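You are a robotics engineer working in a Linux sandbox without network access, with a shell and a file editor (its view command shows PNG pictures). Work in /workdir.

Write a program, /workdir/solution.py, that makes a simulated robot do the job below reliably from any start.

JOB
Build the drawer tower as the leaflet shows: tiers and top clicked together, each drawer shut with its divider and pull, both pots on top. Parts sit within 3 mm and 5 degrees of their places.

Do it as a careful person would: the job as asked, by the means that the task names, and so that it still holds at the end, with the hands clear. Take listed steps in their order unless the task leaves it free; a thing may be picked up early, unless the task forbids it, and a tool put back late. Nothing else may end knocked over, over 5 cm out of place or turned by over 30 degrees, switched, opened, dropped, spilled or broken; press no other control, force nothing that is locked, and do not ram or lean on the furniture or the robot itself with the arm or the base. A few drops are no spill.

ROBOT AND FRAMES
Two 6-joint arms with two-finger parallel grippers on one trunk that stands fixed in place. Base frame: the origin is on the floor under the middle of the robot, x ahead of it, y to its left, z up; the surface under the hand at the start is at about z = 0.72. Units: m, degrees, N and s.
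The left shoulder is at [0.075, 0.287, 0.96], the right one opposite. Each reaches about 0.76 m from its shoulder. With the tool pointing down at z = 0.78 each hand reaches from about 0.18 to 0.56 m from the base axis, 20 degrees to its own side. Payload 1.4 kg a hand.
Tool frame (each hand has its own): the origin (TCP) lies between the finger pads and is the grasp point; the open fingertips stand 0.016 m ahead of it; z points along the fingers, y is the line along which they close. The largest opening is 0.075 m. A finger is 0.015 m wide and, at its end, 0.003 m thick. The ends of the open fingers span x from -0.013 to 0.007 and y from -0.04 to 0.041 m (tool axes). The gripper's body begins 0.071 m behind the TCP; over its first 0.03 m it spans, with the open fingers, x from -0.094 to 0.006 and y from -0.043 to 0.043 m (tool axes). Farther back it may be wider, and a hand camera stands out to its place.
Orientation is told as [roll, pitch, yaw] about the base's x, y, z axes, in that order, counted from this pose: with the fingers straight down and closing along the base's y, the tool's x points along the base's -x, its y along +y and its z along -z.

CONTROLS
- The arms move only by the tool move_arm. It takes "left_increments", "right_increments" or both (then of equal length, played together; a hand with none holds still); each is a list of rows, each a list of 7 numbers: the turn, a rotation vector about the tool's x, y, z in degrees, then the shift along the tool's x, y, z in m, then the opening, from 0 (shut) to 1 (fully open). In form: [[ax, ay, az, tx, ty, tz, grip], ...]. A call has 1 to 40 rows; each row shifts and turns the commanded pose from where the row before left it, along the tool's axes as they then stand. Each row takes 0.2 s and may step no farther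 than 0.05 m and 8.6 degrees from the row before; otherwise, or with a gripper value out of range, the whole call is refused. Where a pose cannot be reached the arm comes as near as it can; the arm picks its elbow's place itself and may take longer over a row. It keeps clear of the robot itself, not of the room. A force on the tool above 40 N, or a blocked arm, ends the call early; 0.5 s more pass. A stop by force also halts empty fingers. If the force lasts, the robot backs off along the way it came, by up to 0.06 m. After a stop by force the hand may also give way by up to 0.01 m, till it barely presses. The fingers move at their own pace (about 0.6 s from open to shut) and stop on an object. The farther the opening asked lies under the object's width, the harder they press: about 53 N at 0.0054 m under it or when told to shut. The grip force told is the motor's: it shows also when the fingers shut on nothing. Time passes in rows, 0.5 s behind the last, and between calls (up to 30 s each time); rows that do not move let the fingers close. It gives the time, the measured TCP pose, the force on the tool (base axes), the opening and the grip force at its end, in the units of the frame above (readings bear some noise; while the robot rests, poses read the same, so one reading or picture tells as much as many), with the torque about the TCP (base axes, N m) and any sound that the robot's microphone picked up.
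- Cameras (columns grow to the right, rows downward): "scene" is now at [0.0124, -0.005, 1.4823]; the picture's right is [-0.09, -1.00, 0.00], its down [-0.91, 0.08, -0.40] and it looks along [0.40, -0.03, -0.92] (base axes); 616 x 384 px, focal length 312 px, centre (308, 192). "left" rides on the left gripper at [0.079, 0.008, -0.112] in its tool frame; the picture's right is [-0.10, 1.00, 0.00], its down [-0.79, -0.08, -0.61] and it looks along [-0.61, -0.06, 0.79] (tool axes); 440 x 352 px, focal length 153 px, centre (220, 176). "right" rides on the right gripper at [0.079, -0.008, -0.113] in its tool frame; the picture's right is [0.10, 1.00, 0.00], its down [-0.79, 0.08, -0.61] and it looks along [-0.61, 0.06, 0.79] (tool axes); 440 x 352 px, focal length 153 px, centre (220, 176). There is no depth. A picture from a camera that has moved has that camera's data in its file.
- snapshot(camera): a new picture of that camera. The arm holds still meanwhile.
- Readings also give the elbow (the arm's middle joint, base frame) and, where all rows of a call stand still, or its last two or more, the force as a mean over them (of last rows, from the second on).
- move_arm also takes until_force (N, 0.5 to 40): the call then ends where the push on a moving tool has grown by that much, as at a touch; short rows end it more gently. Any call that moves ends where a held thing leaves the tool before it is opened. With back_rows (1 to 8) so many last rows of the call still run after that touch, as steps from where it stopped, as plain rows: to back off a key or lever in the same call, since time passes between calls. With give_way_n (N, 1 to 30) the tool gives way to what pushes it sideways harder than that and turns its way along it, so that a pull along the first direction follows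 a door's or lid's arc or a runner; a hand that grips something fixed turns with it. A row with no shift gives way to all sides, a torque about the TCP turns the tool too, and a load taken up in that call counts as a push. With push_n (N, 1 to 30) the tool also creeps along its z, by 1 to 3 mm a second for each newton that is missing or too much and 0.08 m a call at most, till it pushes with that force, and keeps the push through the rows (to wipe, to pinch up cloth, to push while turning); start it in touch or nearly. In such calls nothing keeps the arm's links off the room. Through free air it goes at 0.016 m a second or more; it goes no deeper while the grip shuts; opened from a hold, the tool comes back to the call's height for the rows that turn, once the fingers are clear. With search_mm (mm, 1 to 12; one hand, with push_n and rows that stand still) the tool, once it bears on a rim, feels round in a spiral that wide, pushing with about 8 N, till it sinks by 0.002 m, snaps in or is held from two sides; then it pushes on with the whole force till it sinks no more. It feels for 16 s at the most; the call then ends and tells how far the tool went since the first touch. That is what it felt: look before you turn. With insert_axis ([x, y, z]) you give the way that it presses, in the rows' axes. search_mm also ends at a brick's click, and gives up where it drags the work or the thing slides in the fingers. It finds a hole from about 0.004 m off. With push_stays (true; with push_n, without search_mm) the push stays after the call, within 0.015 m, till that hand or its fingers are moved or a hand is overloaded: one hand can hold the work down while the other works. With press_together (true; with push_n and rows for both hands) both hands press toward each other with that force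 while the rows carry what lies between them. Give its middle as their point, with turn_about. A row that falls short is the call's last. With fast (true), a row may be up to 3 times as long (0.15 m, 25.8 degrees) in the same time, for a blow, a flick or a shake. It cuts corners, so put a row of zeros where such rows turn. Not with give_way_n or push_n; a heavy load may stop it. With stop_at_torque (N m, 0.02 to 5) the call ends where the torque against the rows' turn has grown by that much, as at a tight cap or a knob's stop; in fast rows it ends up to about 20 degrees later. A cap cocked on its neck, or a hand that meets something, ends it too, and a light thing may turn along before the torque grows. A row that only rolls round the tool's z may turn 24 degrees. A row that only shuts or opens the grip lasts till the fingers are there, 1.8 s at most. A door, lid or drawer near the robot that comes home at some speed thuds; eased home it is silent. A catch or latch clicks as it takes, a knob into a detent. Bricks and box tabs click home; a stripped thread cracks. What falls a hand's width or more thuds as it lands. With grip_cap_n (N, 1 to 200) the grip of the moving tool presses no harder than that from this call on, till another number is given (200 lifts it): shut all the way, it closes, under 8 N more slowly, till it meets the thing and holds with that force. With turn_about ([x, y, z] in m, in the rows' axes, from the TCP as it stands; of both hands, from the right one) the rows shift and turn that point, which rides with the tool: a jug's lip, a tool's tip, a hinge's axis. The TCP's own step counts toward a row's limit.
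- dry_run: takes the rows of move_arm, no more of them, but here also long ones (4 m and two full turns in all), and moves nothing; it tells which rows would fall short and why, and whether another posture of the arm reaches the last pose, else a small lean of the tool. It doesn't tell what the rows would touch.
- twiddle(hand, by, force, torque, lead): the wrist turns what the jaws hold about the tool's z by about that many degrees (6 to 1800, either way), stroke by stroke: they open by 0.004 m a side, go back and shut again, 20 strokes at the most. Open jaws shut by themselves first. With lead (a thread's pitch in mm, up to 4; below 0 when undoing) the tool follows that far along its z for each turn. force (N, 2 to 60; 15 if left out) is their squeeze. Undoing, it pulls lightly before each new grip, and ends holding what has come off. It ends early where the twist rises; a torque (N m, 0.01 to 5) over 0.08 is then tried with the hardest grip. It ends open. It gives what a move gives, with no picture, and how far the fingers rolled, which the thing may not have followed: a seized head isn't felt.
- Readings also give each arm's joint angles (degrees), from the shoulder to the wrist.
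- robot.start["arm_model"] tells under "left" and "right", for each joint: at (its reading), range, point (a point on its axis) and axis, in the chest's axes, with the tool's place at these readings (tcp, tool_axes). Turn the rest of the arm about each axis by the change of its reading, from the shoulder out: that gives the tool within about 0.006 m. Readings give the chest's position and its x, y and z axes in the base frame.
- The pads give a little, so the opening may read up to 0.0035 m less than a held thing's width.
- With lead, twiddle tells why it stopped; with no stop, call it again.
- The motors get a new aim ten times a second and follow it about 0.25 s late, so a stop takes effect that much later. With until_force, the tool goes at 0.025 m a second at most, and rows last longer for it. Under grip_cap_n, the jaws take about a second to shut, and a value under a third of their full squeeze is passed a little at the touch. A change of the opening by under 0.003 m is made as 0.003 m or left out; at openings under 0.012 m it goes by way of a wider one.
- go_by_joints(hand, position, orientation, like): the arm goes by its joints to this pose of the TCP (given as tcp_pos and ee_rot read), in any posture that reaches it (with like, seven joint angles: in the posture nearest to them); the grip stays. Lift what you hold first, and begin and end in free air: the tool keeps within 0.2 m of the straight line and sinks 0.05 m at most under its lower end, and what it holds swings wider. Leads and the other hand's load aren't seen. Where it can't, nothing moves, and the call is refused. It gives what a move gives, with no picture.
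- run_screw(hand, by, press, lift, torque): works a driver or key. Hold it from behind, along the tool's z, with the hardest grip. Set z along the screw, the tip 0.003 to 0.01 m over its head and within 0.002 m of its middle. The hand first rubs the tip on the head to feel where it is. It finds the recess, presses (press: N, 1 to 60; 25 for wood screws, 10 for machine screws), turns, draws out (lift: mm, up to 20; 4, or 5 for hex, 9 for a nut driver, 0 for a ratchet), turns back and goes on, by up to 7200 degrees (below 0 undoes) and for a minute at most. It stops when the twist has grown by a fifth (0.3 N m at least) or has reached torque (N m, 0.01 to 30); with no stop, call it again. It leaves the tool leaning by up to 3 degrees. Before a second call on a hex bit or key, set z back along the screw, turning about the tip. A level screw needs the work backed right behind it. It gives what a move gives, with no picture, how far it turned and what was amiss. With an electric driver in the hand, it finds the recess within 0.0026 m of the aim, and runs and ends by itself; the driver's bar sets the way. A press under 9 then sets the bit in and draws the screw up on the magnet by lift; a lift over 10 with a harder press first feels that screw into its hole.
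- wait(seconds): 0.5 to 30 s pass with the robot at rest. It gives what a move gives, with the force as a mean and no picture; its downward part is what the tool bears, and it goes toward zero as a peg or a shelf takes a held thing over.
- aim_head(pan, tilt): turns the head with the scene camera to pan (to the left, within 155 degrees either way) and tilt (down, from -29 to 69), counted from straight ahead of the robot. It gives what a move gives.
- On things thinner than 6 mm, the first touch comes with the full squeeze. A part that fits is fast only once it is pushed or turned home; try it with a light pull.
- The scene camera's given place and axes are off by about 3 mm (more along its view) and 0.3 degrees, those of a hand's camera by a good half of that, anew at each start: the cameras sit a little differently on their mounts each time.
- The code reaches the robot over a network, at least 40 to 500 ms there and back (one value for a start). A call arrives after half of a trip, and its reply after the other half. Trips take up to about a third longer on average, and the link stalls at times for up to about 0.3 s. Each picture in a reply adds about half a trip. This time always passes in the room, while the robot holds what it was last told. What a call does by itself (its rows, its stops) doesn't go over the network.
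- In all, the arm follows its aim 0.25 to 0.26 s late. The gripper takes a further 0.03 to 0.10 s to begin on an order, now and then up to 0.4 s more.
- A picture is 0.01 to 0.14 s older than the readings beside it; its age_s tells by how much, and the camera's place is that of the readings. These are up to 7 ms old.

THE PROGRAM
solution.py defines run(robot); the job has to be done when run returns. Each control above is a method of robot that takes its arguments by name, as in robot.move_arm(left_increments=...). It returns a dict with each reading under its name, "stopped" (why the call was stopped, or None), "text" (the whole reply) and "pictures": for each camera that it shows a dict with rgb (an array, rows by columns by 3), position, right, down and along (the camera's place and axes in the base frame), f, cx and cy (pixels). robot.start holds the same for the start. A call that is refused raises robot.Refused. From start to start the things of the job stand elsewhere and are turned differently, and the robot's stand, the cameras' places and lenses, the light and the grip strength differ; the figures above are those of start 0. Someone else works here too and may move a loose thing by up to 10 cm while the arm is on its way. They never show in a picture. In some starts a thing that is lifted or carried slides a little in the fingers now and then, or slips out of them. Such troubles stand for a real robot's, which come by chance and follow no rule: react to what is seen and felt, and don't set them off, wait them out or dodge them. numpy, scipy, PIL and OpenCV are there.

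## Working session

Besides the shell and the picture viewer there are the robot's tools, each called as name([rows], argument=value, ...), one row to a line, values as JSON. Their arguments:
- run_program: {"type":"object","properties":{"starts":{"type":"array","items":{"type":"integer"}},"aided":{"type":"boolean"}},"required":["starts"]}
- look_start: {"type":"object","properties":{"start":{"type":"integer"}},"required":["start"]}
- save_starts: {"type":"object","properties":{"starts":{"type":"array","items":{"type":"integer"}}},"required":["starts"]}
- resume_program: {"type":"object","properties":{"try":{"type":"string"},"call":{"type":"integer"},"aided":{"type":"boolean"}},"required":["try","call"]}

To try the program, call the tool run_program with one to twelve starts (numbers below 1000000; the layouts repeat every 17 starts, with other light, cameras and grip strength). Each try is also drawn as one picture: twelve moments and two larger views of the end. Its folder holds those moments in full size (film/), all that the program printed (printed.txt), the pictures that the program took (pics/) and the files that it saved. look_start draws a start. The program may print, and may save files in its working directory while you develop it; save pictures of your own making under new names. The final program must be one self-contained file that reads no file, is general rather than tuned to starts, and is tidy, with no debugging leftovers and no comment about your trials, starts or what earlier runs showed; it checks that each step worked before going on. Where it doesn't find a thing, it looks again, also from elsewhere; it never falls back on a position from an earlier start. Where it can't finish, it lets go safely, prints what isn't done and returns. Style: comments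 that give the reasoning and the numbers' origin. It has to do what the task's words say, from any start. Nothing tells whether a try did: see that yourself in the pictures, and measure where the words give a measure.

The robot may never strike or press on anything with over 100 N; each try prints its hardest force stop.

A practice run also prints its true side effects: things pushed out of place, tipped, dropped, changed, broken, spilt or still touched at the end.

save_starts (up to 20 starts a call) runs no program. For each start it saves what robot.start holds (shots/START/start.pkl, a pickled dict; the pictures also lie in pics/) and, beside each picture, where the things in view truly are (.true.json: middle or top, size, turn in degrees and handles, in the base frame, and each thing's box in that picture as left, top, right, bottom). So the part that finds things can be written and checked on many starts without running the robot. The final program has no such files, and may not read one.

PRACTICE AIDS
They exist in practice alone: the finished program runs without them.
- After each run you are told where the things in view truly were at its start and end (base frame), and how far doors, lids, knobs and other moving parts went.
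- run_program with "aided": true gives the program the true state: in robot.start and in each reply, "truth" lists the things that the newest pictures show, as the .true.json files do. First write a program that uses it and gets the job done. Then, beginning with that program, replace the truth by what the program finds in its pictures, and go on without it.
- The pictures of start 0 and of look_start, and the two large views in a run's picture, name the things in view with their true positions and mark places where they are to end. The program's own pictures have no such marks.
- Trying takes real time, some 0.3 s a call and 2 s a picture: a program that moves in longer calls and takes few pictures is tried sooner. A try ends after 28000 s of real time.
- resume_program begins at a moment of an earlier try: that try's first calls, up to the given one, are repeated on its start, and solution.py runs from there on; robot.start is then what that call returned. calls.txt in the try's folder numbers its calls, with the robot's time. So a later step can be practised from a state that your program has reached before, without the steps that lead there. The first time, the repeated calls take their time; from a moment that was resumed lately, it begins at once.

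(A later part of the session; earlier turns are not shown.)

```bash
cd /workdir && ls && wc -l src/*.py
```

```text
__pycache__
a1.py
a2.py
bel.py
build.py
c1.pkl
c1.py
c2.py
cl.py
core.py
core_old.py
dev.py
dv.py
dv_old.py
full.py
g1.pkl
g1.py
g2.py
g3.py
geo.py
kin.py
lay.py
lg.sh
ls.sh
mk.sh
pics
raw.py
runs
sc.py
shots
so.py
solution.py
src
start0
t1.py
t10.py
t2.py
t3.py
t4.py
t5.py
t6.py
t7.py
t8.py
t8_0.pkl
t8_1.pkl
t9.py
v
vw.py
x1.py
xl.py
  102 src/10_geometry.py
  136 src/20_shapes.py
  110 src/25_belief.py
  272 src/30_vision.py
  253 src/40_arm.py
  232 src/50_bench.py
  259 src/60_planner.py
  231 src/70_handling.py
  300 src/80_job.py
 1895 total
```

```bash
cd /workdir && cat src/80_job.py
```

```text
# ---------------------------------------------------------------------------------------------
# The job.
# ---------------------------------------------------------------------------------------------

class Joint:
    """How a part goes into its seat on another part.

    The fits have about half a millimetre of play, less than the arm's scatter. So the part goes in
    tilted, its lowest corner (the pivot) well inside the opening; it is dragged until that corner
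    meets the wall, and set straight on the way down. The soft arm makes a drag of 4 mm about 1 N.
    A step is the pivot's x, y, z from its seated place (mm) and the pitch and roll (degrees)."""

    def __init__(self, seat, pivot, entry, rest, play):
        self.seat, self.pivot, self.play = pose(np.array(seat) * MM), np.array(pivot) * MM, play
        self.entry, self.rest, self.rise = entry, rest, (entry[0][2] + 10) * MM

    def poses(self, steps, side):
        """A side of -1 mirrors the steps."""
        pivot = self.pivot * (side, 1, 1)
        return [self.seat @ pose(np.array([side * x, y, z]) * MM) @ turned_about(pivot, np.radians([pitch, side * roll, 0]))
                for x, y, z, pitch, roll in steps]


# The walls' top is 37 mm over the seat. Going in with its back first, the drawer turns the tier
# into line like the blades of scissors. The last step shuts it.
DRAWER_JOINT = Joint((0, -2.5, 6.7), (42.4, 59.4, 0),
                     [(-2, -4, 46, -4, 7), (-2, -4, 33, -4, 7), (3.5, -4, 33, -4, 7), (4, -4, 29, -4, 2), (2.5, -3.5, 23, -2, 0)],
                     [(1, -3, 12, 0, 0), (0, -2, 1, 0, 0), (0, 5, 0, 0, 0)], spread((0.3, 1, 0.1), (0.1, 0.1, 0.3)))
# The inner flange rides on the wall's top, 19.5 mm over the seat, till the outer one, hanging lower,
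# is stopped by the wall; then one groove drops over the wall, and is dragged to the notch's side.
PULL_JOINT = Joint((0, -64.9, 15.5), (13, 7, 0),
                   [(-1.5, -2.5, 24, 12, 13), (-1.5, -2.5, 17, 12, 13), (-1, 3.5, 17, 12, 13), (5, 1.5, 16.5, 7, 12),
                    (4, 0.7, 13, 2, 3), (2, 0, 10, 0, 0)],
                   [(0, 2, 3, 0, 0), (0, 2.5, -1.5, 0, 0)], spread((0.3, 0.4, 0.2), (2, 0.5, 1)))
# The rails are flared at the top, 31 mm over the seat; only the length is tight.
DIVIDER_JOINT = Joint((0, 12, 4), (39, 0, 0),
                      [(-1.8, 0, 37, 0, 7), (-1.8, 0, 26.5, 0, 7), (4, 0, 26.5, 0, 7), (3.5, 0.5, 22, 0, 2), (1.5, 1.5, 17, 0, 0)],
                      [(0, 2.5, 3, 0, 0), (0, 2.5, -1.5, 0, 0)], spread((0.3, 0.4, 0.2), (1.5, 0.2, 0.5)))
# The pegs, 6 mm high, find their holes from 1.5 mm off; a spiral under a growing load does the rest.
TIER_JOINT = Joint((0, 0, 44), (0, 0, 0),
                   [(0, 0, 10, 0, 0), (0, 0, 3.5, 0, 0)]
                   + [(r * np.cos(r * 5), r * np.sin(r * 5), 4.5 - r, 0, 0) for r in np.arange(1.5, 4.2, 0.2)] + [(0, 0, -1.5, 0, 0)],
                   [], spread((0.2, 0.2, 0.7), 0.2))
POT_JOINT = Joint((20, -28, 9), (20, 20, 0),
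                  [(-2.5, -2.5, 12, -9, 9), (-2.5, -2.5, 1.5, -9, 9), (3.5, 3.5, 1.5, -9, 9), (3.5, 3.5, 0, -2, 2), (0, 0, -2, 0, 0)],
                  [], spread((0.4, 0.4, 0.3), (0.1, 0.1, 1)))
CUP_JOINT = Joint((-20, 28, 9), (22, 0, 0),
                  [(-3, 0, 12, 0, 9), (-3, 0, 1.5, 0, 9), (4, 0, 1.5, 0, 9), (4, 0, 0, 0, 2), (0, 0, -2, 0, 0)],
                  [], spread((0.4, 0.4, 0.3), 0.1))

SITE = Solid([box(-52 - 12, 52 + 12, -62 - 30, 62 + 8, 0, 50)])  # the tower's ground, with room for fingers
ELBOW_ROOM = Solid([np.vstack([circle(130, 0, 12), circle(130, 50, 12)])])  # all that a leaning gripper sweeps
CLICK_FORCES = (4, 14, 20, 25, 31)  # N; push fits take up to 24 N, and the joints' friction eats some
DRAWER_SLIDE = spread((0, 2, 0), 0)


def alike(thing, T):
    """The poses that a part's symmetry makes the same as T."""
    return [T @ upright(0, 0, 0, angle) for angle in np.arange(0, 2 * np.pi - 0.01, max(thing.shape.period, np.pi / 4))]


class Job(Handling):
    def choose_site(self):
        """Where both hands reach with the fingers straight down and little is in the way. The front
        faces the right arm, which has the pulls and dividers on its side."""
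        options = []
        for x, y in itertools.product(np.arange(0.30, 0.56, 0.01), np.arange(-0.1, 0.05, 0.01)):
            T = upright(x, y, BOARD_TOP, -45 * DEG)
            overhang = max(0, self.bench.off_board(carry(T, TIER.outline)).max())
            options.append((np.hypot(x - 0.34, y + 0.02) + 0.025 * len(self.blockers(T)) + 10 * overhang, T))
        self.site = min(options, key=lambda option: option[0])[1]

    def blockers(self, site):
        return [thing for thing in self.bench.loose() if thing is not self.bench.tiers[0]
                and SITE.distance(carry(inverse(site) @ thing.pose, thing.shape.outline)).min() < 0]

    def fetch(self, thing, goals, rise, reserved=()):
        """Ends with the part in a hand, in a grasp that suits one of the goals; on the way it may be
        put down and taken anew. Without goals, any free place will do."""
        for _ in range(5):
            move = self.take(thing, lambda: self.planner.plan(thing, goals, rise, [(SITE, self.site, None), *reserved]))
            if move is None:
                neighbour = None if reserved else self.planner.in_the_way(thing)
                if neighbour is None:
                    break
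                self.clear_away(neighbour, [(ELBOW_ROOM, thing.pose, None)])
            elif not goals or any(move.goal is goal for goal in goals):
                return move
            else:
                self.put_down(move.arm, move.goal)
        raise Setback(f'there is no way to grasp the {thing.name}')

    def clear_away(self, thing, reserved=()):
        move = self.fetch(thing, [], 0.04, reserved)
        self.put_down(move.arm, move.goal)

    def set_base(self):
        base = self.bench.tiers[0]
        for thing in self.blockers(self.site):
            self.clear_away(thing)
        move = self.fetch(base, [self.site], 0.04)
        self.put_down(move.arm, move.goal)
        base.built = True

    def offset(self, thing, carrier, seat):
        """Where a part is, counted from a seat and in its axes."""
        return motion_to(inverse(carrier.pose @ seat) @ thing.pose, np.eye(4))

    def watch_tower(self, arm):
        tower = self.bench.tower()
        return any(thing in tower for thing in self.watch(arm, tower))

    def shake(self, touched, share):
        """Touching the tower may shift it, or a drawer in it."""
        self.bench.tiers[0].loosen(share * standing(2, 1.5))
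        if touched.shape is DRAWER:
            touched.loosen(share * DRAWER_SLIDE)

    def insert(self, arm, carrier, joint, side):
        """One try at bringing the held part home. Tells whether it got there."""
        thing = arm.held

        def tools(steps):
            return [carrier.pose @ T @ inverse(thing.local) for T in joint.poses(steps, side)]

        def height_over(T):
            return carry(inverse(carrier.pose @ T) @ thing.pose, thing.shape.outline * (1, 1, 0))[:, 2].max()

        self.slide(arm, tools(joint.entry)[0])
        self.watch_tower(arm)
        self.settle(arm, tools(joint.entry)[0], 2 * MM)
        self.slide(arm, *tools(joint.entry)[1:], pace=0.004, free=False)
        if joint.rest and height_over(joint.poses(joint.entry, side)[-1]) < 4.5 * MM:
            self.slide(arm, *tools(joint.rest), pace=0.006, free=False)
        self.shake(carrier, 1)
        self.watch_tower(arm)
        return height_over(joint.seat) < 3.5 * MM

    def build_in(self, thing, carrier, joint):
        seat = carrier.pose @ joint.seat
        move = self.fetch(thing, alike(thing, seat), joint.rise)
        arm = move.arm
        thing.turn_nearest_to(thing.pose @ inverse(move.goal) @ seat)
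        # A big part hides the tower when it is right over it, so the first look is from one side.
        tool = lifted(seat, joint.rise + 0.01) @ inverse(thing.local)
        aside = [pose(share * (seat - tool)[:3, 3] * (1, 1, 0)) @ tool for share in (1.2, 0.6, 0)]
        self.travel_to(arm, aside[int(np.argmax(np.isfinite(posture_cost(arm, np.array(aside)))))])
        if not self.watch_tower(arm):
            raise Setback('the tower is not in its place')
        snaps = sum(arm.snaps for arm in self.bench.arms)
        for attempt in range(6):
            self.slide(arm, lifted(carrier.pose @ joint.seat, joint.rise) @ inverse(thing.local))
            if self.insert(arm, carrier, joint, (-1) ** attempt):
                break
        else:
            raise Setback(f'the {thing.name} would not go in')
        self.release(arm)
        thing.put(carrier.pose @ joint.seat, joint.play, carrier)
        self.shake(carrier, 0.5)
        self.slide(arm, above(thing, arm.hand.pose, 0.025))
        if not self.seen_seated(arm, thing):
            raise Setback(f'the {thing.name} is not in its seat')
        thing.built, thing.clicked = True, sum(arm.snaps for arm in self.bench.arms) > snaps

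    def seen_seated(self, arm, thing):
        things = [*self.bench.tower(), thing]
        return thing in self.look(arm, things) or any(
            thing in self.look(arm, things) for arm in self.views_of(carry(thing.pose, thing.shape.middle), 2))

    def click(self, thing):
        """Presses with shut fingers on a tier's floor, amid its four pegs, ever harder till it snaps."""
        floor = (1 - thing.shape.hit(Z, -Z[None])[0][0]) / MM
        pokes = [grasp for along, y in itertools.product((X, Y, unit(X + Y), unit(X - Y)), (4, 2))
                 for grasp in pinches(thing.shape, (0, y, floor), along, 0, -4, gaps=(0,), cost=(4 - y) / 4)]
        ways = self.planner.holds(thing, thing.pose, pokes, 0.05)
        if not ways:
            raise Setback(f'no hand can press on the {thing.name}')
        arm, index = min(ways, key=lambda way: ways[way] + (way[0] in self.parked))
        self.travel_to(arm, above(thing, thing.pose @ pokes[index].pose, 0.02), 0.0)
        if thing not in self.look(arm, self.bench.tower()):
            raise Setback('the tower is not in its place')
        tool, snaps = lifted(thing.pose @ pokes[index].pose, -4 * MM), arm.snaps
        self.slide(arm, lifted(tool, 0.008))
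        self.settle(arm, lifted(tool, 0.008), 1.5 * MM)
        angles = arm.hand.solve([tool], arm.hand.angles)[0][0]
        for force in CLICK_FORCES:
            if arm.snaps == snaps:
                self.press(arm, angles, force)
        self.shake(thing, 1)
        thing.clicked = arm.snaps > snaps
        self.back_off(arm)
        if not thing.clicked:
            raise Setback(f'the {thing.name} did not click')

    def shut(self, pull):
        """Pushes a drawer home by its knob, with the tips of the shut fingers."""
        drawer = pull.carrier
        knob = drawer.carrier.pose @ DRAWER_JOINT.seat @ PULL_JOINT.seat @ pose((0, PULL.low[1], 0.009))
        way = -self.offset(drawer, drawer.carrier, DRAWER_JOINT.seat)[1] + 0.008
        skin, tips = gripper_skin(0), np.array([(x, y, TIP) for x in (-8.5 * MM, 7 * MM) for y in (-3 * MM, 3 * MM)])
        ends = []
        for side, lean, roll in itertools.product(np.radians([0, 35, -35, 60, -60]), np.radians([25, 40, 55]), np.arange(12) * 30 * DEG):
            R = turn(side * Z) @ turn(lean * X) @ turn(roll * Z) @ FINGERS_DOWN
            tool = knob @ pose(-max(tips @ R.T, key=lambda tip: tip[1]), R)
            if clearance(carry(pose(-way * knob[:3, 1]) @ tool, skin), self.bench.obstacles()) > 5 * MM \
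                    and clearance(carry(tool, skin), self.bench.obstacles([pull])) > 5 * MM:
                ends.append(tool)
        starts = [pose(-way * knob[:3, 1]) @ tool for tool in ends]
        hovers = [tool @ pose(-0.04 * Z) for tool in starts]
        options = [(cost + (arm in self.parked), i, arm) for arm in self.bench.arms if ends for i, cost in
                   enumerate(np.max([posture_cost(arm, np.array(tools)) for tools in (ends, starts, hovers)], 0))]
        cost, i, arm = min(options, key=lambda option: option[0], default=(np.inf, 0, None))
        if not np.isfinite(cost):
            raise Setback('no hand can reach the pull')
        tower = drawer.carrier.pose
        self.travel_to(arm, hovers[i], 0.0)
        self.look_at_front(arm)
        change = drawer.carrier.pose @ inverse(tower)
        self.slide(arm, change @ starts[i])
        self.settle(arm, change @ starts[i], 1.5 * MM)
        self.slide(arm, pose(2 * MM * knob[:3, 1]) @ change @ ends[i], pace=0.003, free=False)
        self.slide(arm, change @ starts[i], change @ hovers[i])
        self.shake(drawer, 1)

    def look_at_front(self, arm):
        bench = self.bench
        return self.look(arm, [thing for thing in (*bench.tower(), *bench.drawers, *bench.pulls) if thing.built])

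    def open_drawers(self):
        """The pulls, from the top down, of the drawers that stand out by over a millimetre or can't be seen."""
        pulls = sorted((pull for pull in self.bench.pulls if pull.built), key=lambda pull: -pull.pose[2, 3])
        for pull in pulls:
            pull.carrier.loosen(DRAWER_SLIDE)
        seen = set()
        for arm in self.views_of_front(4):
            seen.update(self.look_at_front(arm))
            if all(pull in seen and pull.carrier.doubt(pull.carrier.carrier)[:3].max() < 0.5 * MM for pull in pulls):
                break
        return [pull for pull in pulls
                if pull not in seen or self.offset(pull.carrier, pull.carrier.carrier, DRAWER_JOINT.seat)[1] < -1 * MM]

    def views_of_front(self, count):
        """From aslant in front, where it shows how far a drawer stands out."""
        front, options = self.bench.tiers[0].pose @ pose((0, -0.065, 0.065)), []
        for arm in self.bench.arms:
            for cost, angles in self.planner.viewpoints(arm, front[:3, 3], 0.19):
                eye = unit(carry(inverse(front) @ arm.hand.poses(angles), arm.mount[:3, 3]))
                if eye[1] < -0.3:
                    options.append((cost + 4 * eye[2], arm, angles))
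        return self.visit(options, count)

    def next_step(self):
        """The first step of the leaflet that is not done yet, as (parts that would do, carrier, joint)."""
        bench = self.bench

        def built_on(carrier, things):
            return next((thing for thing in things if thing.built and thing.carrier is carrier), None)

        steps = []
        for tier, upper in zip(bench.tiers, [*bench.tiers[1:], bench.tray]):
            drawer = built_on(tier, bench.drawers)
            steps += [(bench.drawers, tier, DRAWER_JOINT), (bench.pulls, drawer, PULL_JOINT),
                      (bench.dividers, drawer, DIVIDER_JOINT), ([upper], tier, TIER_JOINT)]
        steps += [([bench.pot], bench.tray, POT_JOINT), ([bench.cup], bench.tray, CUP_JOINT)]
        return next((step for step in steps if not built_on(step[1], step[0])), None)

    def nearest(self, things):
        loose = [thing for thing in things if thing.found and not thing.built]
        return min(loose, key=lambda thing: np.linalg.norm(thing.pose[:3, 3] - self.site[:3, 3]))

    def recover(self):
        """After a setback: hands clear and empty."""
        for arm in self.bench.arms:
            if arm not in self.parked:
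                self.back_off(arm)
            if arm.held:
                self.watch(arm)
                move = self.planner.plan(arm.held, [], 0.04, [(SITE, self.site, None)])
                if move is None:
                    raise Setback(f'there is no place for the {arm.held.name}')
                self.put_down(arm, move.goal)

    def advance(self):
        """Does the next thing that is to be done. Tells whether there was one."""
        bench, step = self.bench, self.next_step()
        unclicked = [thing for thing in (*bench.tiers[1:], bench.tray) if thing.built and not thing.clicked]
        if unclicked:
            self.click(unclicked[0])
        elif step:
            self.check_stock()
            if bench.tiers[0].built:
                self.build_in(self.nearest(step[0]), *step[1:])
            else:
                self.set_base()
        else:
            pulls = self.open_drawers()
            for pull in pulls:
                self.shut(pull)
            return bool(pulls)
        return True
```

```bash
cd /workdir && cat src/10_geometry.py src/20_shapes.py src/25_belief.py
```

```text
import functools
import itertools
from collections import namedtuple
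from types import SimpleNamespace

import cv2
import numpy as np
from scipy.linalg import block_diag
from scipy.spatial import ConvexHull
from scipy.spatial.transform import Rotation

MM = 1e-3
DEG = np.pi / 180


# ---------------------------------------------------------------------------------------------
# Poses are 4 x 4 matrices. A small motion is (shift, turn) in base axes, about the pose's origin.
# ---------------------------------------------------------------------------------------------

def turn(vector):
    return cv2.Rodrigues(np.asarray(vector, float))[0]


def turn_of(matrix):
    return Rotation.from_matrix(matrix).as_rotvec()


def pose(position=(0, 0, 0), axes=None):
    T = np.eye(4)
    T[:3, 3] = position
    if axes is not None:
        T[:3, :3] = axes
    return T


def upright(x, y, z, yaw=0.0):
    return pose((x, y, z), turn((0, 0, yaw)))


def inverse(T):
    return pose(-T[:3, :3].T @ T[:3, 3], T[:3, :3].T)


def moved(T, motion):
    return pose(T[:3, 3] + motion[:3], turn(motion[3:]) @ T[:3, :3])


def lifted(T, height):
    return pose(T[:3, 3] + (0, 0, height), T[:3, :3])


def motion_to(goal, T):
    return np.r_[goal[:3, 3] - T[:3, 3], turn_of(goal[:3, :3] @ T[:3, :3].T)]


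def carry(T, points):
    return points @ T[:3, :3].T + T[:3, 3]


def yaw_of(T):
    return np.arctan2(T[1, 0] - T[0, 1], T[0, 0] + T[1, 1])


def tilt_of(T):
    return np.arccos(np.clip(T[2, 2], -1, 1))


def wrapped(angle):
    return (angle + np.pi) % (2 * np.pi) - np.pi


def unit(v):
    return v / np.maximum(np.linalg.norm(v, axis=-1, keepdims=True), 1e-12)


def squared_up(matrix):
    """The rotation nearest to a matrix of rounded readings."""
    U, _, V = np.linalg.svd(matrix)
    return U @ V


def skew(v):
    return np.array([[0, -v[2], v[1]], [v[2], 0, -v[0]], [-v[1], v[0], 0]])


def lever(offset):
    """Turns a small motion about one origin into the same motion about an origin that far away."""
    matrix = np.eye(6)
    matrix[:3, 3:] = -skew(offset)
    return matrix


def spread(mm, degrees):
    """Standard deviations along and about three axes."""
    return np.r_[np.ones(3) * mm * MM, np.ones(3) * degrees * DEG]


def turned_about(point, vector):
    R = turn(vector)
    return pose(point - R @ point, R)


# ---------------------------------------------------------------------------------------------
# Shapes, in mm. A part's origin is the middle of its underside, its front is -y. The sizes were
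# measured on close-up pictures of the parts from several sides.
# ---------------------------------------------------------------------------------------------

def box(x0, x1, y0, y1, z0, z1):
    return np.array(list(itertools.product((x0, x1), (y0, y1), (z0, z1))), float)


def both_sides(*boxes):
    return list(boxes) + [(-b[1], -b[0]) + b[2:] for b in boxes]


def square_frame(x, y, inner, outer, z0, z1):
    return [(x - outer, x - inner, y - outer, y + outer, z0, z1), (x + inner, x + outer, y - outer, y + outer, z0, z1),
            (x - inner, x + inner, y - outer, y - inner, z0, z1), (x - inner, x + inner, y + inner, y + outer, z0, z1)]


def circle(radius, z, count, x=0.0, y=0.0):
    angles = np.arange(count) * 2 * np.pi / count
    return np.c_[x + radius * np.cos(angles), y + radius * np.sin(angles), np.full(count, z)]


class Solid:
    """A union of convex lumps, each given by its corners: hides what is behind it, and collides."""

    def __init__(self, lumps):
        self.lumps = [np.asarray(lump, float) * MM for lump in lumps]
        faces = [np.unique(ConvexHull(lump).equations.round(7), axis=0) for lump in self.lumps]
        most = max(map(len, faces))
        self.planes = np.array([np.resize(f, (most, 4)) for f in faces])
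        corners = np.vstack(self.lumps)
        self.low, self.high = corners.min(0), corners.max(0)
        self.middle = (self.low + self.high) / 2
        self.radius = np.linalg.norm(corners - self.middle, axis=1).max()

    def distance(self, points):
        """How far each point lies outside (never more than the true distance)."""
        return (self.planes[..., :3] @ points.T + self.planes[..., 3:]).max(1).min(0)

    def hit(self, origin, rays):
        """For unit rays: how far the first face is (inf for a miss), and its normal."""
        normals = self.planes[..., :3]
        height = normals @ origin + self.planes[..., 3]
        slope = normals @ rays.T
        with np.errstate(divide='ignore', invalid='ignore'):
            depth = -height[..., None] / slope
        entering = np.where(slope < 0, depth, -np.inf)
        near = entering.max(1)
        near[(near > np.where(slope >= 0, depth, np.inf).min(1)) | (near < 0)] = np.inf
        lump, index = near.argmin(0), np.arange(len(rays))
        return near[lump, index], normals[lump, entering[lump, :, index].argmax(1)]

    def skin(self, spacing):
        """Points along the lumps' edges and across their faces."""
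        points = []
        for lump in self.lumps:
            for face in ConvexHull(lump).simplices:
                for a, b in itertools.combinations(lump[face], 2):
                    points.append(np.linspace(a, b, int(np.linalg.norm(b - a) / spacing) + 2))
        points = np.vstack(points)
        return points[np.unique((points / spacing * 1.5).round(), axis=0, return_index=True)[1]]


class Shape(Solid):
    """A solid with points along its outer edges, each with the normals of the two faces that meet
    there and the radius to which the edge is rounded. Turned by its period, it is the same again."""

    def __init__(self, boxes, spacing, rounding=0.0, rims=(), lumps=(), posts=(), period=360):
        super().__init__([box(*b[:6]) for b in boxes] + list(lumps))
        edges = []
        limits = np.array([b[:6] for b in boxes], float).reshape(-1, 3, 2)
        for b, axis, i, j in itertools.product(range(len(boxes)), range(3), (0, 1), (0, 1)):
            u, v = [k for k in range(3) if k != axis]
            first, second = np.eye(3)[u] * (2 * i - 1), np.eye(3)[v] * (2 * j - 1)
            low, high = limits[b, axis]
            count = max(1, int((high - low) / spacing))
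            points = np.zeros((count, 3))
            points[:, axis] = low + (high - low) * (np.arange(count) + 0.5) / count
            points[:, u], points[:, v] = limits[b, u, i], limits[b, v, j]
            # An edge of one box is an edge of the whole only where no other box adjoins it.
            for offset in (first - second, second - first, first + second):
                probe = (points + 0.05 * offset)[:, None]
                points = points[~((probe > limits[..., 0]) & (probe < limits[..., 1])).all(2).any(1)]
            radius = boxes[b][6] if len(boxes[b]) > 6 else rounding
            edges += [np.r_[p, first, second, radius] for p in points]
        for x, y, z, radius, outward, up in rims:
            for d in circle(1, 0, int(2 * np.pi * radius / spacing)):
                edges.append(np.r_[d * radius + (x, y, z), d * outward, 0, 0, up, rounding])
        # A cylinder's outline is that of a square post with its four edges rounded all the way.
        for radius, height in posts:
            for a, b, z in itertools.product((-1, 1), (-1, 1), np.arange(spacing, height - 1, spacing)):
                edges.append(np.r_[a * radius, b * radius, z, a, 0, 0, 0, b, 0, radius])
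        edges = np.array(edges)
        self.points, self.rounding = edges[:, :3] * MM, edges[:, 9] * MM
        self.first, self.second = edges[:, 3:6], edges[:, 6:9]
        self.outline, self.period = self.skin(8 * MM), period * DEG


TIER = Shape(both_sides((43, 52, -62, 62, 6.7, 44)) + [(-52, 52, -62, 62, 0, 6.7), (-43, 43, 57.5, 62, 6.7, 44)], 3, 0.3,
             lumps=[box(x - 2, x + 2, y - 2, y + 2, 44, 50) for x in (-47.5, 47.5) for y in (-45, 55)])
DRAWER = Shape(both_sides((39.4, 42.4, -59.4, 59.4, 4, 35), (11, 39.4, -59.4, -56.4, 4, 35),
                          (35.4, 39.4, 7, 10, 4, 32), (35.4, 39.4, 14, 17, 4, 32))
               + [(-42.4, 42.4, -59.4, 59.4, 0, 4), (-39.4, 39.4, 56.4, 59.4, 4, 35), (-11, 11, -59.4, -56.4, 4, 15.5)],
               3, 0.3)
TRAY = Shape(both_sides((49, 52, -62, 62, 9, 21)) + square_frame(20, -28, 20.6, 22.8, 9, 15)
             + [(-52, 52, -62, 62, 0, 9), (-49, 49, -62, -59, 9, 21), (-49, 49, 59, 62, 9, 21)], 3, 0.3,
             rims=[(-20, 28, 15, 22.7, -1, 1), (-20, 28, 15, 24.9, 1, 1)])
PULL = Shape([(-8, 8, -12, 2, 0, 18.5, 1.5), (-15, 15, 2, 5, 0, 19.5), (-10.5, 10.5, 5, 9, 0, 19.5),
              (-15, 15, 9, 12, 0, 19.5)], 1.3, 0.7)
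DIVIDER = Shape([(-39, 39, -1.5, 1.5, 0, 30)], 1.5, 0.3, period=180)
POT = Shape(square_frame(0, 0, 17, 20, 3, 34) + [(-20, 20, -20, 20, 0, 3)], 2, 0.3, period=90)
CUP = Shape([], 2, 0.3, rims=[(0, 0, 60, 22, 1, 1), (0, 0, 60, 19, -1, 1), (0, 0, 0, 22, 1, -1)], posts=[(22, 60)],
            lumps=[np.vstack([circle(22, 0, 16), circle(22, 60, 16)])], period=1)
HOLDER = Shape([(-30, 30, -7, -2, 0, 9), (-30, 30, 2, 7, 0, 9)], 3)


def finger_slice(z, back, thickness):
    return [(x, y, z) for x in (back, 7) for y in (0, thickness)]


# The gripper in its tool frame: a finger (its pad at y = 0) is a blade that widens and thickens
# toward its root. Behind the fingers come their slide, the motor, and the camera on its stalk.
FINGER_SLICES = [finger_slice(16, -8.5, 3), finger_slice(-12, -33, 8.5), finger_slice(-40, -60, 19),
                 finger_slice(-50, -94, 23), finger_slice(-71, -94, 23)]
FINGERS = {side: Solid([np.array(a + b) * (1, side, 1) for a, b in zip(FINGER_SLICES, FINGER_SLICES[1:])])
           for side in (-1, 1)}
PALM = Solid([box(-94, 7, -43, 43, -101, -63), box(-80, -8, -36, 36, -215, -101)])
STALK = Solid([box(64, 100, -24, 24, -135, -98), box(-8, 70, -12, 12, -150, -115)])
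# The plate that carries both arms, in the base frame, and what the robot keeps off it (dry_run tells).
PLATE = Solid([box(-70, 160, -415, 415, 782, 850)])
KEPT_OFF = Solid([box(-95, 9, -62, 62, -130, -54), box(-40, 9, -48, 48, -54, 16), box(0, 92, -23, 23, -150, -108)]).skin(0.02)
# Where the leaflet may be, counted from the middle of the board with x toward its far edge.
LEAFLET = Solid([[(x + lean, y, z) for x in (205, 400) for y in (-260, 260) for lean, z in ((0, 0), (70, 300))]])


# ---------------------------------------------------------------------------------------------
# The belief: a Kalman filter over the poses of all parts and the errors of arms and cameras.
# ---------------------------------------------------------------------------------------------

class Belief:
    """One vector with one covariance, so that a picture of one thing corrects all that is tied to it."""

    def __init__(self):
        self.values, self.covariance, self.frames = np.zeros(0), np.zeros((0, 0)), []

    def enrol(self, frame, deviations):
        slot = len(self.values) + np.arange(len(deviations))
        self.values = np.r_[self.values, np.zeros(len(slot))]
        self.covariance = block_diag(self.covariance, np.diag(deviations ** 2))
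        self.frames.append(frame)
        return slot

    def set(self, values):
        self.values = values
        for frame in sorted(self.frames, key=Frame.depth):
            frame.refresh()

    def snapshot(self):
        return self.values, self.covariance.copy(), [(frame.anchor, frame.carrier) for frame in self.frames]

    def restore(self, snapshot):
        values, covariance, anchors = snapshot
        self.covariance = covariance.copy()
        for frame, (anchor, carrier) in zip(self.frames, anchors):
            frame.anchor, frame.carrier = anchor, carrier
        self.set(values)

    def mix(self, slot, rows, noise):
        """The errors in a slot become these combinations of all errors, plus fresh noise."""
        self.covariance[slot] = rows @ self.covariance
        self.covariance[:, slot] = self.covariance @ rows.T
        self.covariance[slot, slot] += noise ** 2


class Frame:
    """An estimated pose that rides on a carrier (None for the base). Its errors are counted along
    and about its own axes; its jacobian tells how it moves with each value of the belief."""

    def __init__(self, belief, anchor, deviations, carrier=None):
        self.belief, self.anchor, self.carrier = belief, anchor, carrier
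        self.slot = belief.enrol(self, deviations)

    def depth(self):
        return self.carrier.depth() + 1 if self.carrier else 0

    def rides_on(self, other):
        return self.carrier is other or (self.carrier is not None and self.carrier.rides_on(other))

    def refresh(self):
        error = self.belief.values[self.slot]
        self.local = self.anchor @ pose(error[:3], turn(error[3:]))
        self.pose = self.carrier.pose @ self.local if self.carrier else self.local
        self.jacobian = self.share_of(self.carrier)
        self.jacobian[:3, self.slot[:3]] = self.jacobian[3:, self.slot[3:]] = self.pose[:3, :3]

    def share_of(self, other):
        if other is None:
            return np.zeros((6, len(self.belief.values)))
        return lever(self.pose[:3, 3] - other.pose[:3, 3]) @ other.jacobian

    def against(self, other):
        """The jacobian of this frame's motion as seen from the other."""
        return self.jacobian - self.share_of(other)

    def put(self, T, deviations, carrier=None, remembered=0.0):
        """Sets the frame at pose T on a carrier. Along the axes marked in remembered, T derives from
        the estimate so far and inherits its errors."""
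        rows = np.kron(np.eye(2), T[:3, :3].T) @ self.against(carrier)
        self.belief.mix(self.slot, rows * (np.ones(6) * remembered)[:, None], deviations)
        self.anchor, self.carrier = inverse(carrier.pose) @ T if carrier else T, carrier
        values = self.belief.values.copy()
        values[self.slot] = 0
        self.belief.set(values)

    def loosen(self, deviations):
        self.belief.covariance[self.slot, self.slot] += deviations ** 2

    def doubt(self, other):
        """The standard deviations of its motion as seen from the other frame, in base axes."""
        rows = self.against(other)
        return np.sqrt(np.einsum('ij,ij->i', rows @ self.belief.covariance, rows))


class Thing(Frame):
    """A part of the kit, or a fixed thing that is only in the way."""

    def __init__(self, belief, name, shape, colour):
        super().__init__(belief, np.eye(4), np.zeros(6))
        self.name, self.shape, self.colour = name, shape, colour
        self.found = self.examined = self.built = self.clicked = False

    @property
    def solid(self):
        return self.shape, self.pose, self.colour

    def body(self):
        """The part on which it rests in the end, if it has been built in; else itself."""
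        return self.carrier.body() if isinstance(self.carrier, Thing) else self

    def turn_nearest_to(self, T):
        """Of the poses that look the same, takes the one nearest to T."""
        angle = self.shape.period * np.round(yaw_of(inverse(self.pose) @ T) / self.shape.period)
        self.put(self.pose @ upright(0, 0, 0, angle), np.zeros(6), self.carrier, remembered=1)
```

```bash
cd /workdir && cat src/30_vision.py
```

```text
# ---------------------------------------------------------------------------------------------
# Vision: the edges of the known shapes are laid over the edges in the pictures.
# ---------------------------------------------------------------------------------------------

# Each colour as (ln red/green, ln blue/green), which shading leaves alone.
COLOURS = {'board': (-0.21, 0.23), 'purple': (0.13, 0.51), 'pink': (0.51, 0.28), 'teal': (-0.75, -0.04),
           'yellow': (0.14, -1.02), 'blue': (-0.62, 0.56), 'orange': (0.66, -0.88), 'green': (-1.05, -0.96),
           'grey': (-0.02, 0.00), 'wood': (0.20, -0.38)}
EDGE_NOISE = 0.5  # px; several times the grain's effect, as neighbouring points share their errors
SHAPE_NOISE = spread(0.15, 0.1)  # no picture tells a pose better than the shapes are known
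SIZE_NOISE = 0.6 * MM  # of a shape's apparent radius, which is all that tells its distance


def sigmoid(x):
    return 1 / (1 + np.exp(-np.clip(x, -30, 30)))


def lookup(image, pixels, method=cv2.INTER_LINEAR):
    shape = pixels.shape[:-1]
    pixels = pixels.reshape(-1, shape[-1], 2).astype(np.float32)
    values = cv2.remap(image, pixels, None, method, borderMode=cv2.BORDER_REPLICATE)
    return values.reshape(shape + image.shape[2:])


def camera_pose(picture):
    return pose(picture['position'], squared_up(np.array([picture['right'], picture['down'], picture['along']]).T))


class View:
    """A picture, with the frame of its camera and the share of each colour in each pixel."""

    def __init__(self, picture, frame):
        self.rgb, self.frame = np.asarray(picture['rgb'], np.float32), frame
        self.f, self.centre = picture['f'], np.array([picture['cx'], picture['cy']]) - 0.5
        self.smooth = cv2.GaussianBlur(self.rgb, (0, 0), 0.7)
        self.slopes = [cv2.Sobel(self.smooth, -1, *order) / 8 for order in ((1, 0), (0, 1))]
        logs = np.log(self.smooth + 4)
        self.chroma = np.dstack([logs[..., 0] - logs[..., 1], logs[..., 2] - logs[..., 1]])

    def light_on(self, board_pixels):
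        """The colour cast and the exposure, from pixels of which most show the board; None if too few do."""
        columns, rows = board_pixels.astype(int).T
        casts, levels, cast = self.chroma[rows, columns] - COLOURS['board'], self.smooth[rows, columns, 1], 0
        for width in (0.22, 0.12, 0.08):
            near = np.linalg.norm(casts - cast, axis=1) < width
            if near.sum() < 25:
                return None
            cast = np.median(casts[near], 0).astype(np.float32)
        return cast, np.median(levels[near])

    def sort_colours(self, cast, level):
        chroma = self.chroma - cast
        # Gloss bleaches a colour, so it may lie anywhere on a stretch of its line from grey.
        odds = {}
        for name, colour in COLOURS.items():
            colour = np.float32(colour)
            least, most = (1, 1) if name in ('grey', 'wood') else (0.8, 1.2) if name == 'board' else (0.65, 2)
            along = np.clip(chroma @ colour / (colour @ colour), least, most)
            miss = ((chroma - along[..., None] * colour) ** 2).sum(2)
            odds[name] = 1 / (miss + 0.004) ** 3
        total = sum(odds.values())
        self.share = {name: value / total for name, value in odds.items()}
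        self.share['grey'] *= sigmoid((self.smooth[..., 1] / level - 0.7) * 12)  # the gripper is grey too, but dark

    @property
    def eye(self):
        return self.frame.pose[:3, 3]

    def local(self, points):
        return (points - self.eye) @ self.frame.pose[:3, :3]

    def project(self, points):
        local = self.local(points)
        return local[..., :2] / np.maximum(local[..., 2:], 1e-3) * self.f + self.centre

    def rays(self, pixels):
        return unit(np.c_[(pixels - self.centre) / self.f, np.ones(len(pixels))]) @ self.frame.pose[:3, :3].T

    def on_level(self, pixels, z):
        rays = self.rays(pixels)
        return self.eye + rays * (z - self.eye[2]) / np.minimum(rays[:, 2:], -1e-3)

    def pixel_size(self, point):
        return np.linalg.norm(point - self.eye) / self.f

    def inside(self, pixels, border=4):
        return ((pixels > border) & (pixels < np.array(self.rgb.shape[1::-1]) - 1 - border)).all(-1)

    def first_hits(self, pixels, solids):
        """Per pixel: the depth, the index among solids and the normal of the nearest surface."""
        rays = self.rays(pixels)
        depth, owner, normal = np.full(len(rays), np.inf), np.full(len(rays), -1), np.zeros((len(rays), 3))
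        for index, (solid, T, _) in enumerate(solids):
            offset = carry(T, solid.middle) - self.eye
            near = np.flatnonzero(offset @ offset - (rays @ offset).clip(0) ** 2 < solid.radius ** 2)
            if len(near):
                d, n = solid.hit(carry(inverse(T), self.eye), rays[near] @ T[:3, :3])
                closer = d < depth[near]
                near = near[closer]
                depth[near], owner[near], normal[near] = d[closer], index, n[closer] @ T[:3, :3].T
        return depth, owner, normal


class Edges:
    """The edge points that a view should show of a thing at pose T, among other solids."""

    def __init__(self, view, thing, T, others, most=None):
        self.view, self.thing, self.own = view, thing, view.share[thing.colour]
        shape = thing.shape
        chosen = slice(None, None, max(1, len(shape.points) // most) if most else 1)
        first, second, radius = shape.first[chosen], shape.second[chosen], shape.rounding[chosen, None]
        axis = shape.points[chosen] - radius * (first + second)
        sight = unit(carry(inverse(T), view.eye) - axis)
        a, b = (first * sight).sum(1, keepdims=True), (second * sight).sum(1, keepdims=True)
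        # With one face turned away the edge is an outline, which touches the rounding at a tangent;
        # with both in sight it is a crease, seen at the rounding's middle.
        outline = a * b < 0
        outward = unit(np.where(outline, np.abs(b) * first + np.abs(a) * second, first + second))
        self.points, self.tangents, self.outline = axis + radius * outward, np.cross(first, second), outline[:, 0]
        pixels, self.normals, stretch = self.drawn(T)
        side = ((view.project(carry(T, self.points + 1e-4 * outward)) - pixels) * self.normals).sum(1)
        self.tangents[side < 0] *= -1  # so that each normal in the picture points away from the thing
        self.normals[side < 0] *= -1
        local = view.local(carry(T, self.points))
        reach = np.linalg.norm(local, axis=1)
        keep = (np.maximum(a, b)[:, 0] > 0.02) & (self.outline | (radius[:, 0] < 1 * MM))
        keep &= view.inside(pixels) & (local[:, 2] > 0.02) & (stretch * reach / view.f > 0.3)
        self.select(keep)
        pixels, reach = pixels[keep], reach[keep]

        solids = [(shape, T, thing.colour)] + others
        probes = pixels[None] + np.array([-2.0, -0.8, 0.8, 2.0, 0.0])[:, None, None] * self.normals
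        depth, owner, normal = view.first_hits(probes.reshape(-1, 2), solids)
        depth, owner, normal = depth.reshape(5, -1), owner.reshape(5, -1), normal.reshape(5, -1, 3)
        same = np.array([colour == thing.colour for _, _, colour in solids] + [False])[owner]
        self.border = self.outline & same[1] & ~same[2] & ~same[3]
        self.alone = np.all([(owner[i] == owner[i + 1]) & (np.linalg.norm(normal[i] - normal[i + 1], axis=1) < 0.6)
                             for i in (0, 2)], 0)
        # What stands in front may lie a little elsewhere than believed, so keep off its borders.
        self.select((depth[4] > reach - 2.5 * MM) & ~((owner > 0) & (depth < reach - 3 * MM)).any(0))

    def __len__(self):
        return len(self.points)

    def select(self, keep):
        for name in ('points', 'tangents', 'normals', 'outline', 'border', 'alone'):
            if hasattr(self, name):
                setattr(self, name, getattr(self, name)[keep])

    def drawn(self, T):
        """Where the points fall in the picture, the edges' normals there, and px per m along them."""
        pixels = self.view.project(carry(T, self.points))
        along = self.view.project(carry(T, self.points + 1e-4 * self.tangents)) - pixels
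        return pixels, unit(along)[:, ::-1] * (1, -1), np.linalg.norm(along, axis=1) / 1e-4

    def scores(self, T, shifts):
        """How well the picture bears out pose T with each of many shifts, from 0 to about 1."""
        if len(self) < 4:
            return np.zeros(len(shifts))
        pixels = self.view.project(carry(T, self.points)[:, None] + shifts)
        normals = self.drawn(T)[1][:, None]
        slope = sum(lookup(s, pixels) * normals[..., k, None] for k, s in enumerate(self.view.slopes))
        strength = np.minimum(np.linalg.norm(slope, axis=2) / 8, 1)
        within = lookup(self.own, pixels - 1.5 * normals)
        contrast = (within - lookup(self.own, pixels + 1.5 * normals))[self.border].sum(0) / max(self.border.sum(), 10)
        return 0.6 * contrast + 0.5 * (strength * within).mean(0)

    def measure(self, reach):
        """Finds each point's edge within reach pixels, as the steepest step in colour."""
        pixels, self.normals, _ = self.drawn(self.thing.pose)
        offsets = np.arange(-reach - 0.75, reach + 0.76, 0.25)
        line = pixels[:, None] + offsets[:, None] * self.normals[:, None]
        along = (self.normals[:, ::-1] * (-1, 1))[:, None]
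        profile = sum(lookup(self.view.rgb, line + k * along, cv2.INTER_CUBIC) for k in (-1, 0, 1)) / 3
        steep = np.linalg.norm(profile[:, 4:] - profile[:, :-4], axis=2)
        offsets, line = offsets[3:-3], line[:, 3:-3]
        before, peak, after = steep[:, :-2], steep[:, 1:-1], steep[:, 2:]
        step = 1.5 * self.normals[:, None]
        within, without = lookup(self.own, line - step), lookup(self.own, line + step)
        fitting = np.where(self.border[:, None], within * (1.25 - without), np.maximum(within, without)) + 0.02
        merit = (peak > before) * (peak >= after) * np.minimum(peak, 30) * fitting
        merit *= np.exp(-1.2 * (offsets / reach) ** 2)
        best = np.arange(len(pixels)), merit.argmax(1)
        a, b, c = before[best], peak[best], after[best]
        offset = offsets[best[1]] + 0.125 * (a - c) / np.minimum(a - 2 * b + c, -1e-6)
        self.found = pixels + offset[:, None] * self.normals
        self.weights = (merit[best] > 0) * np.clip((b - 5) / 15, 0, 1) * np.minimum(2 * fitting[best], 1)
        # A thin wall's edges could be taken for each other, so wide searches use the borders alone.
        self.weights *= np.where(self.border, 1, 0.4 if reach < 2 else 0.03) * np.where(self.alone, 1, 0.4)

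    def misses(self):
        """The points' misses in px, and their change with a motion of the thing against the camera."""
        view, T = self.view, self.thing.pose
        world = carry(T, self.points)
        local = view.local(world)
        pull = np.c_[self.normals, -(self.normals * local[:, :2]).sum(1) / local[:, 2]] * view.f / local[:, 2:]
        pull = pull @ view.frame.pose[:3, :3].T
        return ((view.project(world) - self.found) * self.normals).sum(1), np.c_[pull, np.cross(world - T[:3, 3], pull)]

    def hits(self):
        return (np.abs(self.misses()[0]) < 0.9) & (self.weights > 0.04)

    def support(self):
        """The share of the border points that lie on an edge of the right colour."""
        return self.hits()[self.border].sum() / max(self.border.sum(), 1)

    def evidence(self):
        """For comparing poses: points on an edge count for a pose, the others against it."""
        return (self.hits() * (1.5 - np.abs(self.misses()[0])) - 0.5).sum()


def search(view, things, others, pivot, radius, turns):
    """Tries the things together at a grid of shifts in the pivot's xy plane and at turns about its z.
    Returns (score, transform) of the best shift for each turn, the best first."""
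    pitch = 1.5 * view.pixel_size(pivot[:3, 3])
    axis = np.arange(-int(radius / pitch), int(radius / pitch) + 1) * pitch
    shifts = np.array([(x, y, 0) for x in axis for y in axis if np.hypot(x, y) <= radius]) @ pivot[:3, :3].T
    results, drawn_at = [], np.inf
    for angle in turns:
        spin = turned_about(pivot[:3, 3], angle * pivot[:3, 2])
        poses = [spin @ thing.pose for thing in things]
        if abs(angle - drawn_at) > 9 * DEG:
            solids = [(thing.shape, T, thing.colour) for thing, T in zip(things, poses)]
            sets = [Edges(view, thing, poses[i], solids[:i] + solids[i + 1:] + others, 300)
                    for i, thing in enumerate(things)]
            drawn_at = angle
        scores = sum(edges.scores(T, shifts) * len(edges) for edges, T in zip(sets, poses))
        scores = scores / max(1, sum(map(len, sets)))
        results.append((scores.max(), pose(shifts[scores.argmax()]) @ spin))
    return sorted(results, key=lambda result: -result[0])


def fit(view, things, solids_besides, guesses=None, reaches=(3, 2, 1.5, 1)):
    """Updates the belief so that the things' drawn edges lie on the seen ones. A guess is a transform
    that a search found for a thing; it only sets where the fit starts. Returns each thing's Edges."""
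    belief = view.frame.belief
    prior, covariance = belief.values, belief.covariance

    def update(terms):
        H, g = np.zeros_like(covariance), np.zeros_like(prior)
        for thing, stiffness, slope in terms:
            rows = thing.against(view.frame)
            H += rows.T @ stiffness @ rows
            g += rows.T @ slope
        system = np.eye(len(prior)) + covariance @ H
        belief.set(prior + np.linalg.solve(system, covariance @ (H @ (belief.values - prior) - g)))
        return system

    if guesses:
        stiffness = np.diag(spread(1, 1) ** -2)
        update([(thing, stiffness, -stiffness @ motion_to(guess @ thing.pose, thing.pose))
                for thing, guess in guesses.items()])
    for stage, reach in enumerate(reaches):
        if stage in (0, len(reaches) - 2):
            sets = [Edges(view, thing, thing.pose, solids_besides([thing])) for thing in things]
            sets = [edges for edges in sets if len(edges)]
        for edges in sets:
            edges.measure(reach)
        for softness in (0.6, 0.3, 0.25):
            terms = []
            for edges in sets:
                miss, rows = edges.misses()
                weighted = rows.T * edges.weights / (1 + (miss / (softness * reach)) ** 2) / EDGE_NOISE ** 2
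                depth = np.r_[edges.thing.pose[:3, 3] - view.eye, 0, 0, 0] * SIZE_NOISE / edges.thing.shape.radius
                damping = np.linalg.inv(np.eye(6) + weighted @ rows @ (np.diag(SHAPE_NOISE ** 2) + np.outer(depth, depth)))
                terms.append((edges.thing, damping @ weighted @ rows, damping @ weighted @ miss))
            system = update(terms)
    posterior = np.linalg.solve(system, covariance)
    belief.covariance = (posterior + posterior.T) / 2
    return {edges.thing: edges for edges in sets}
```

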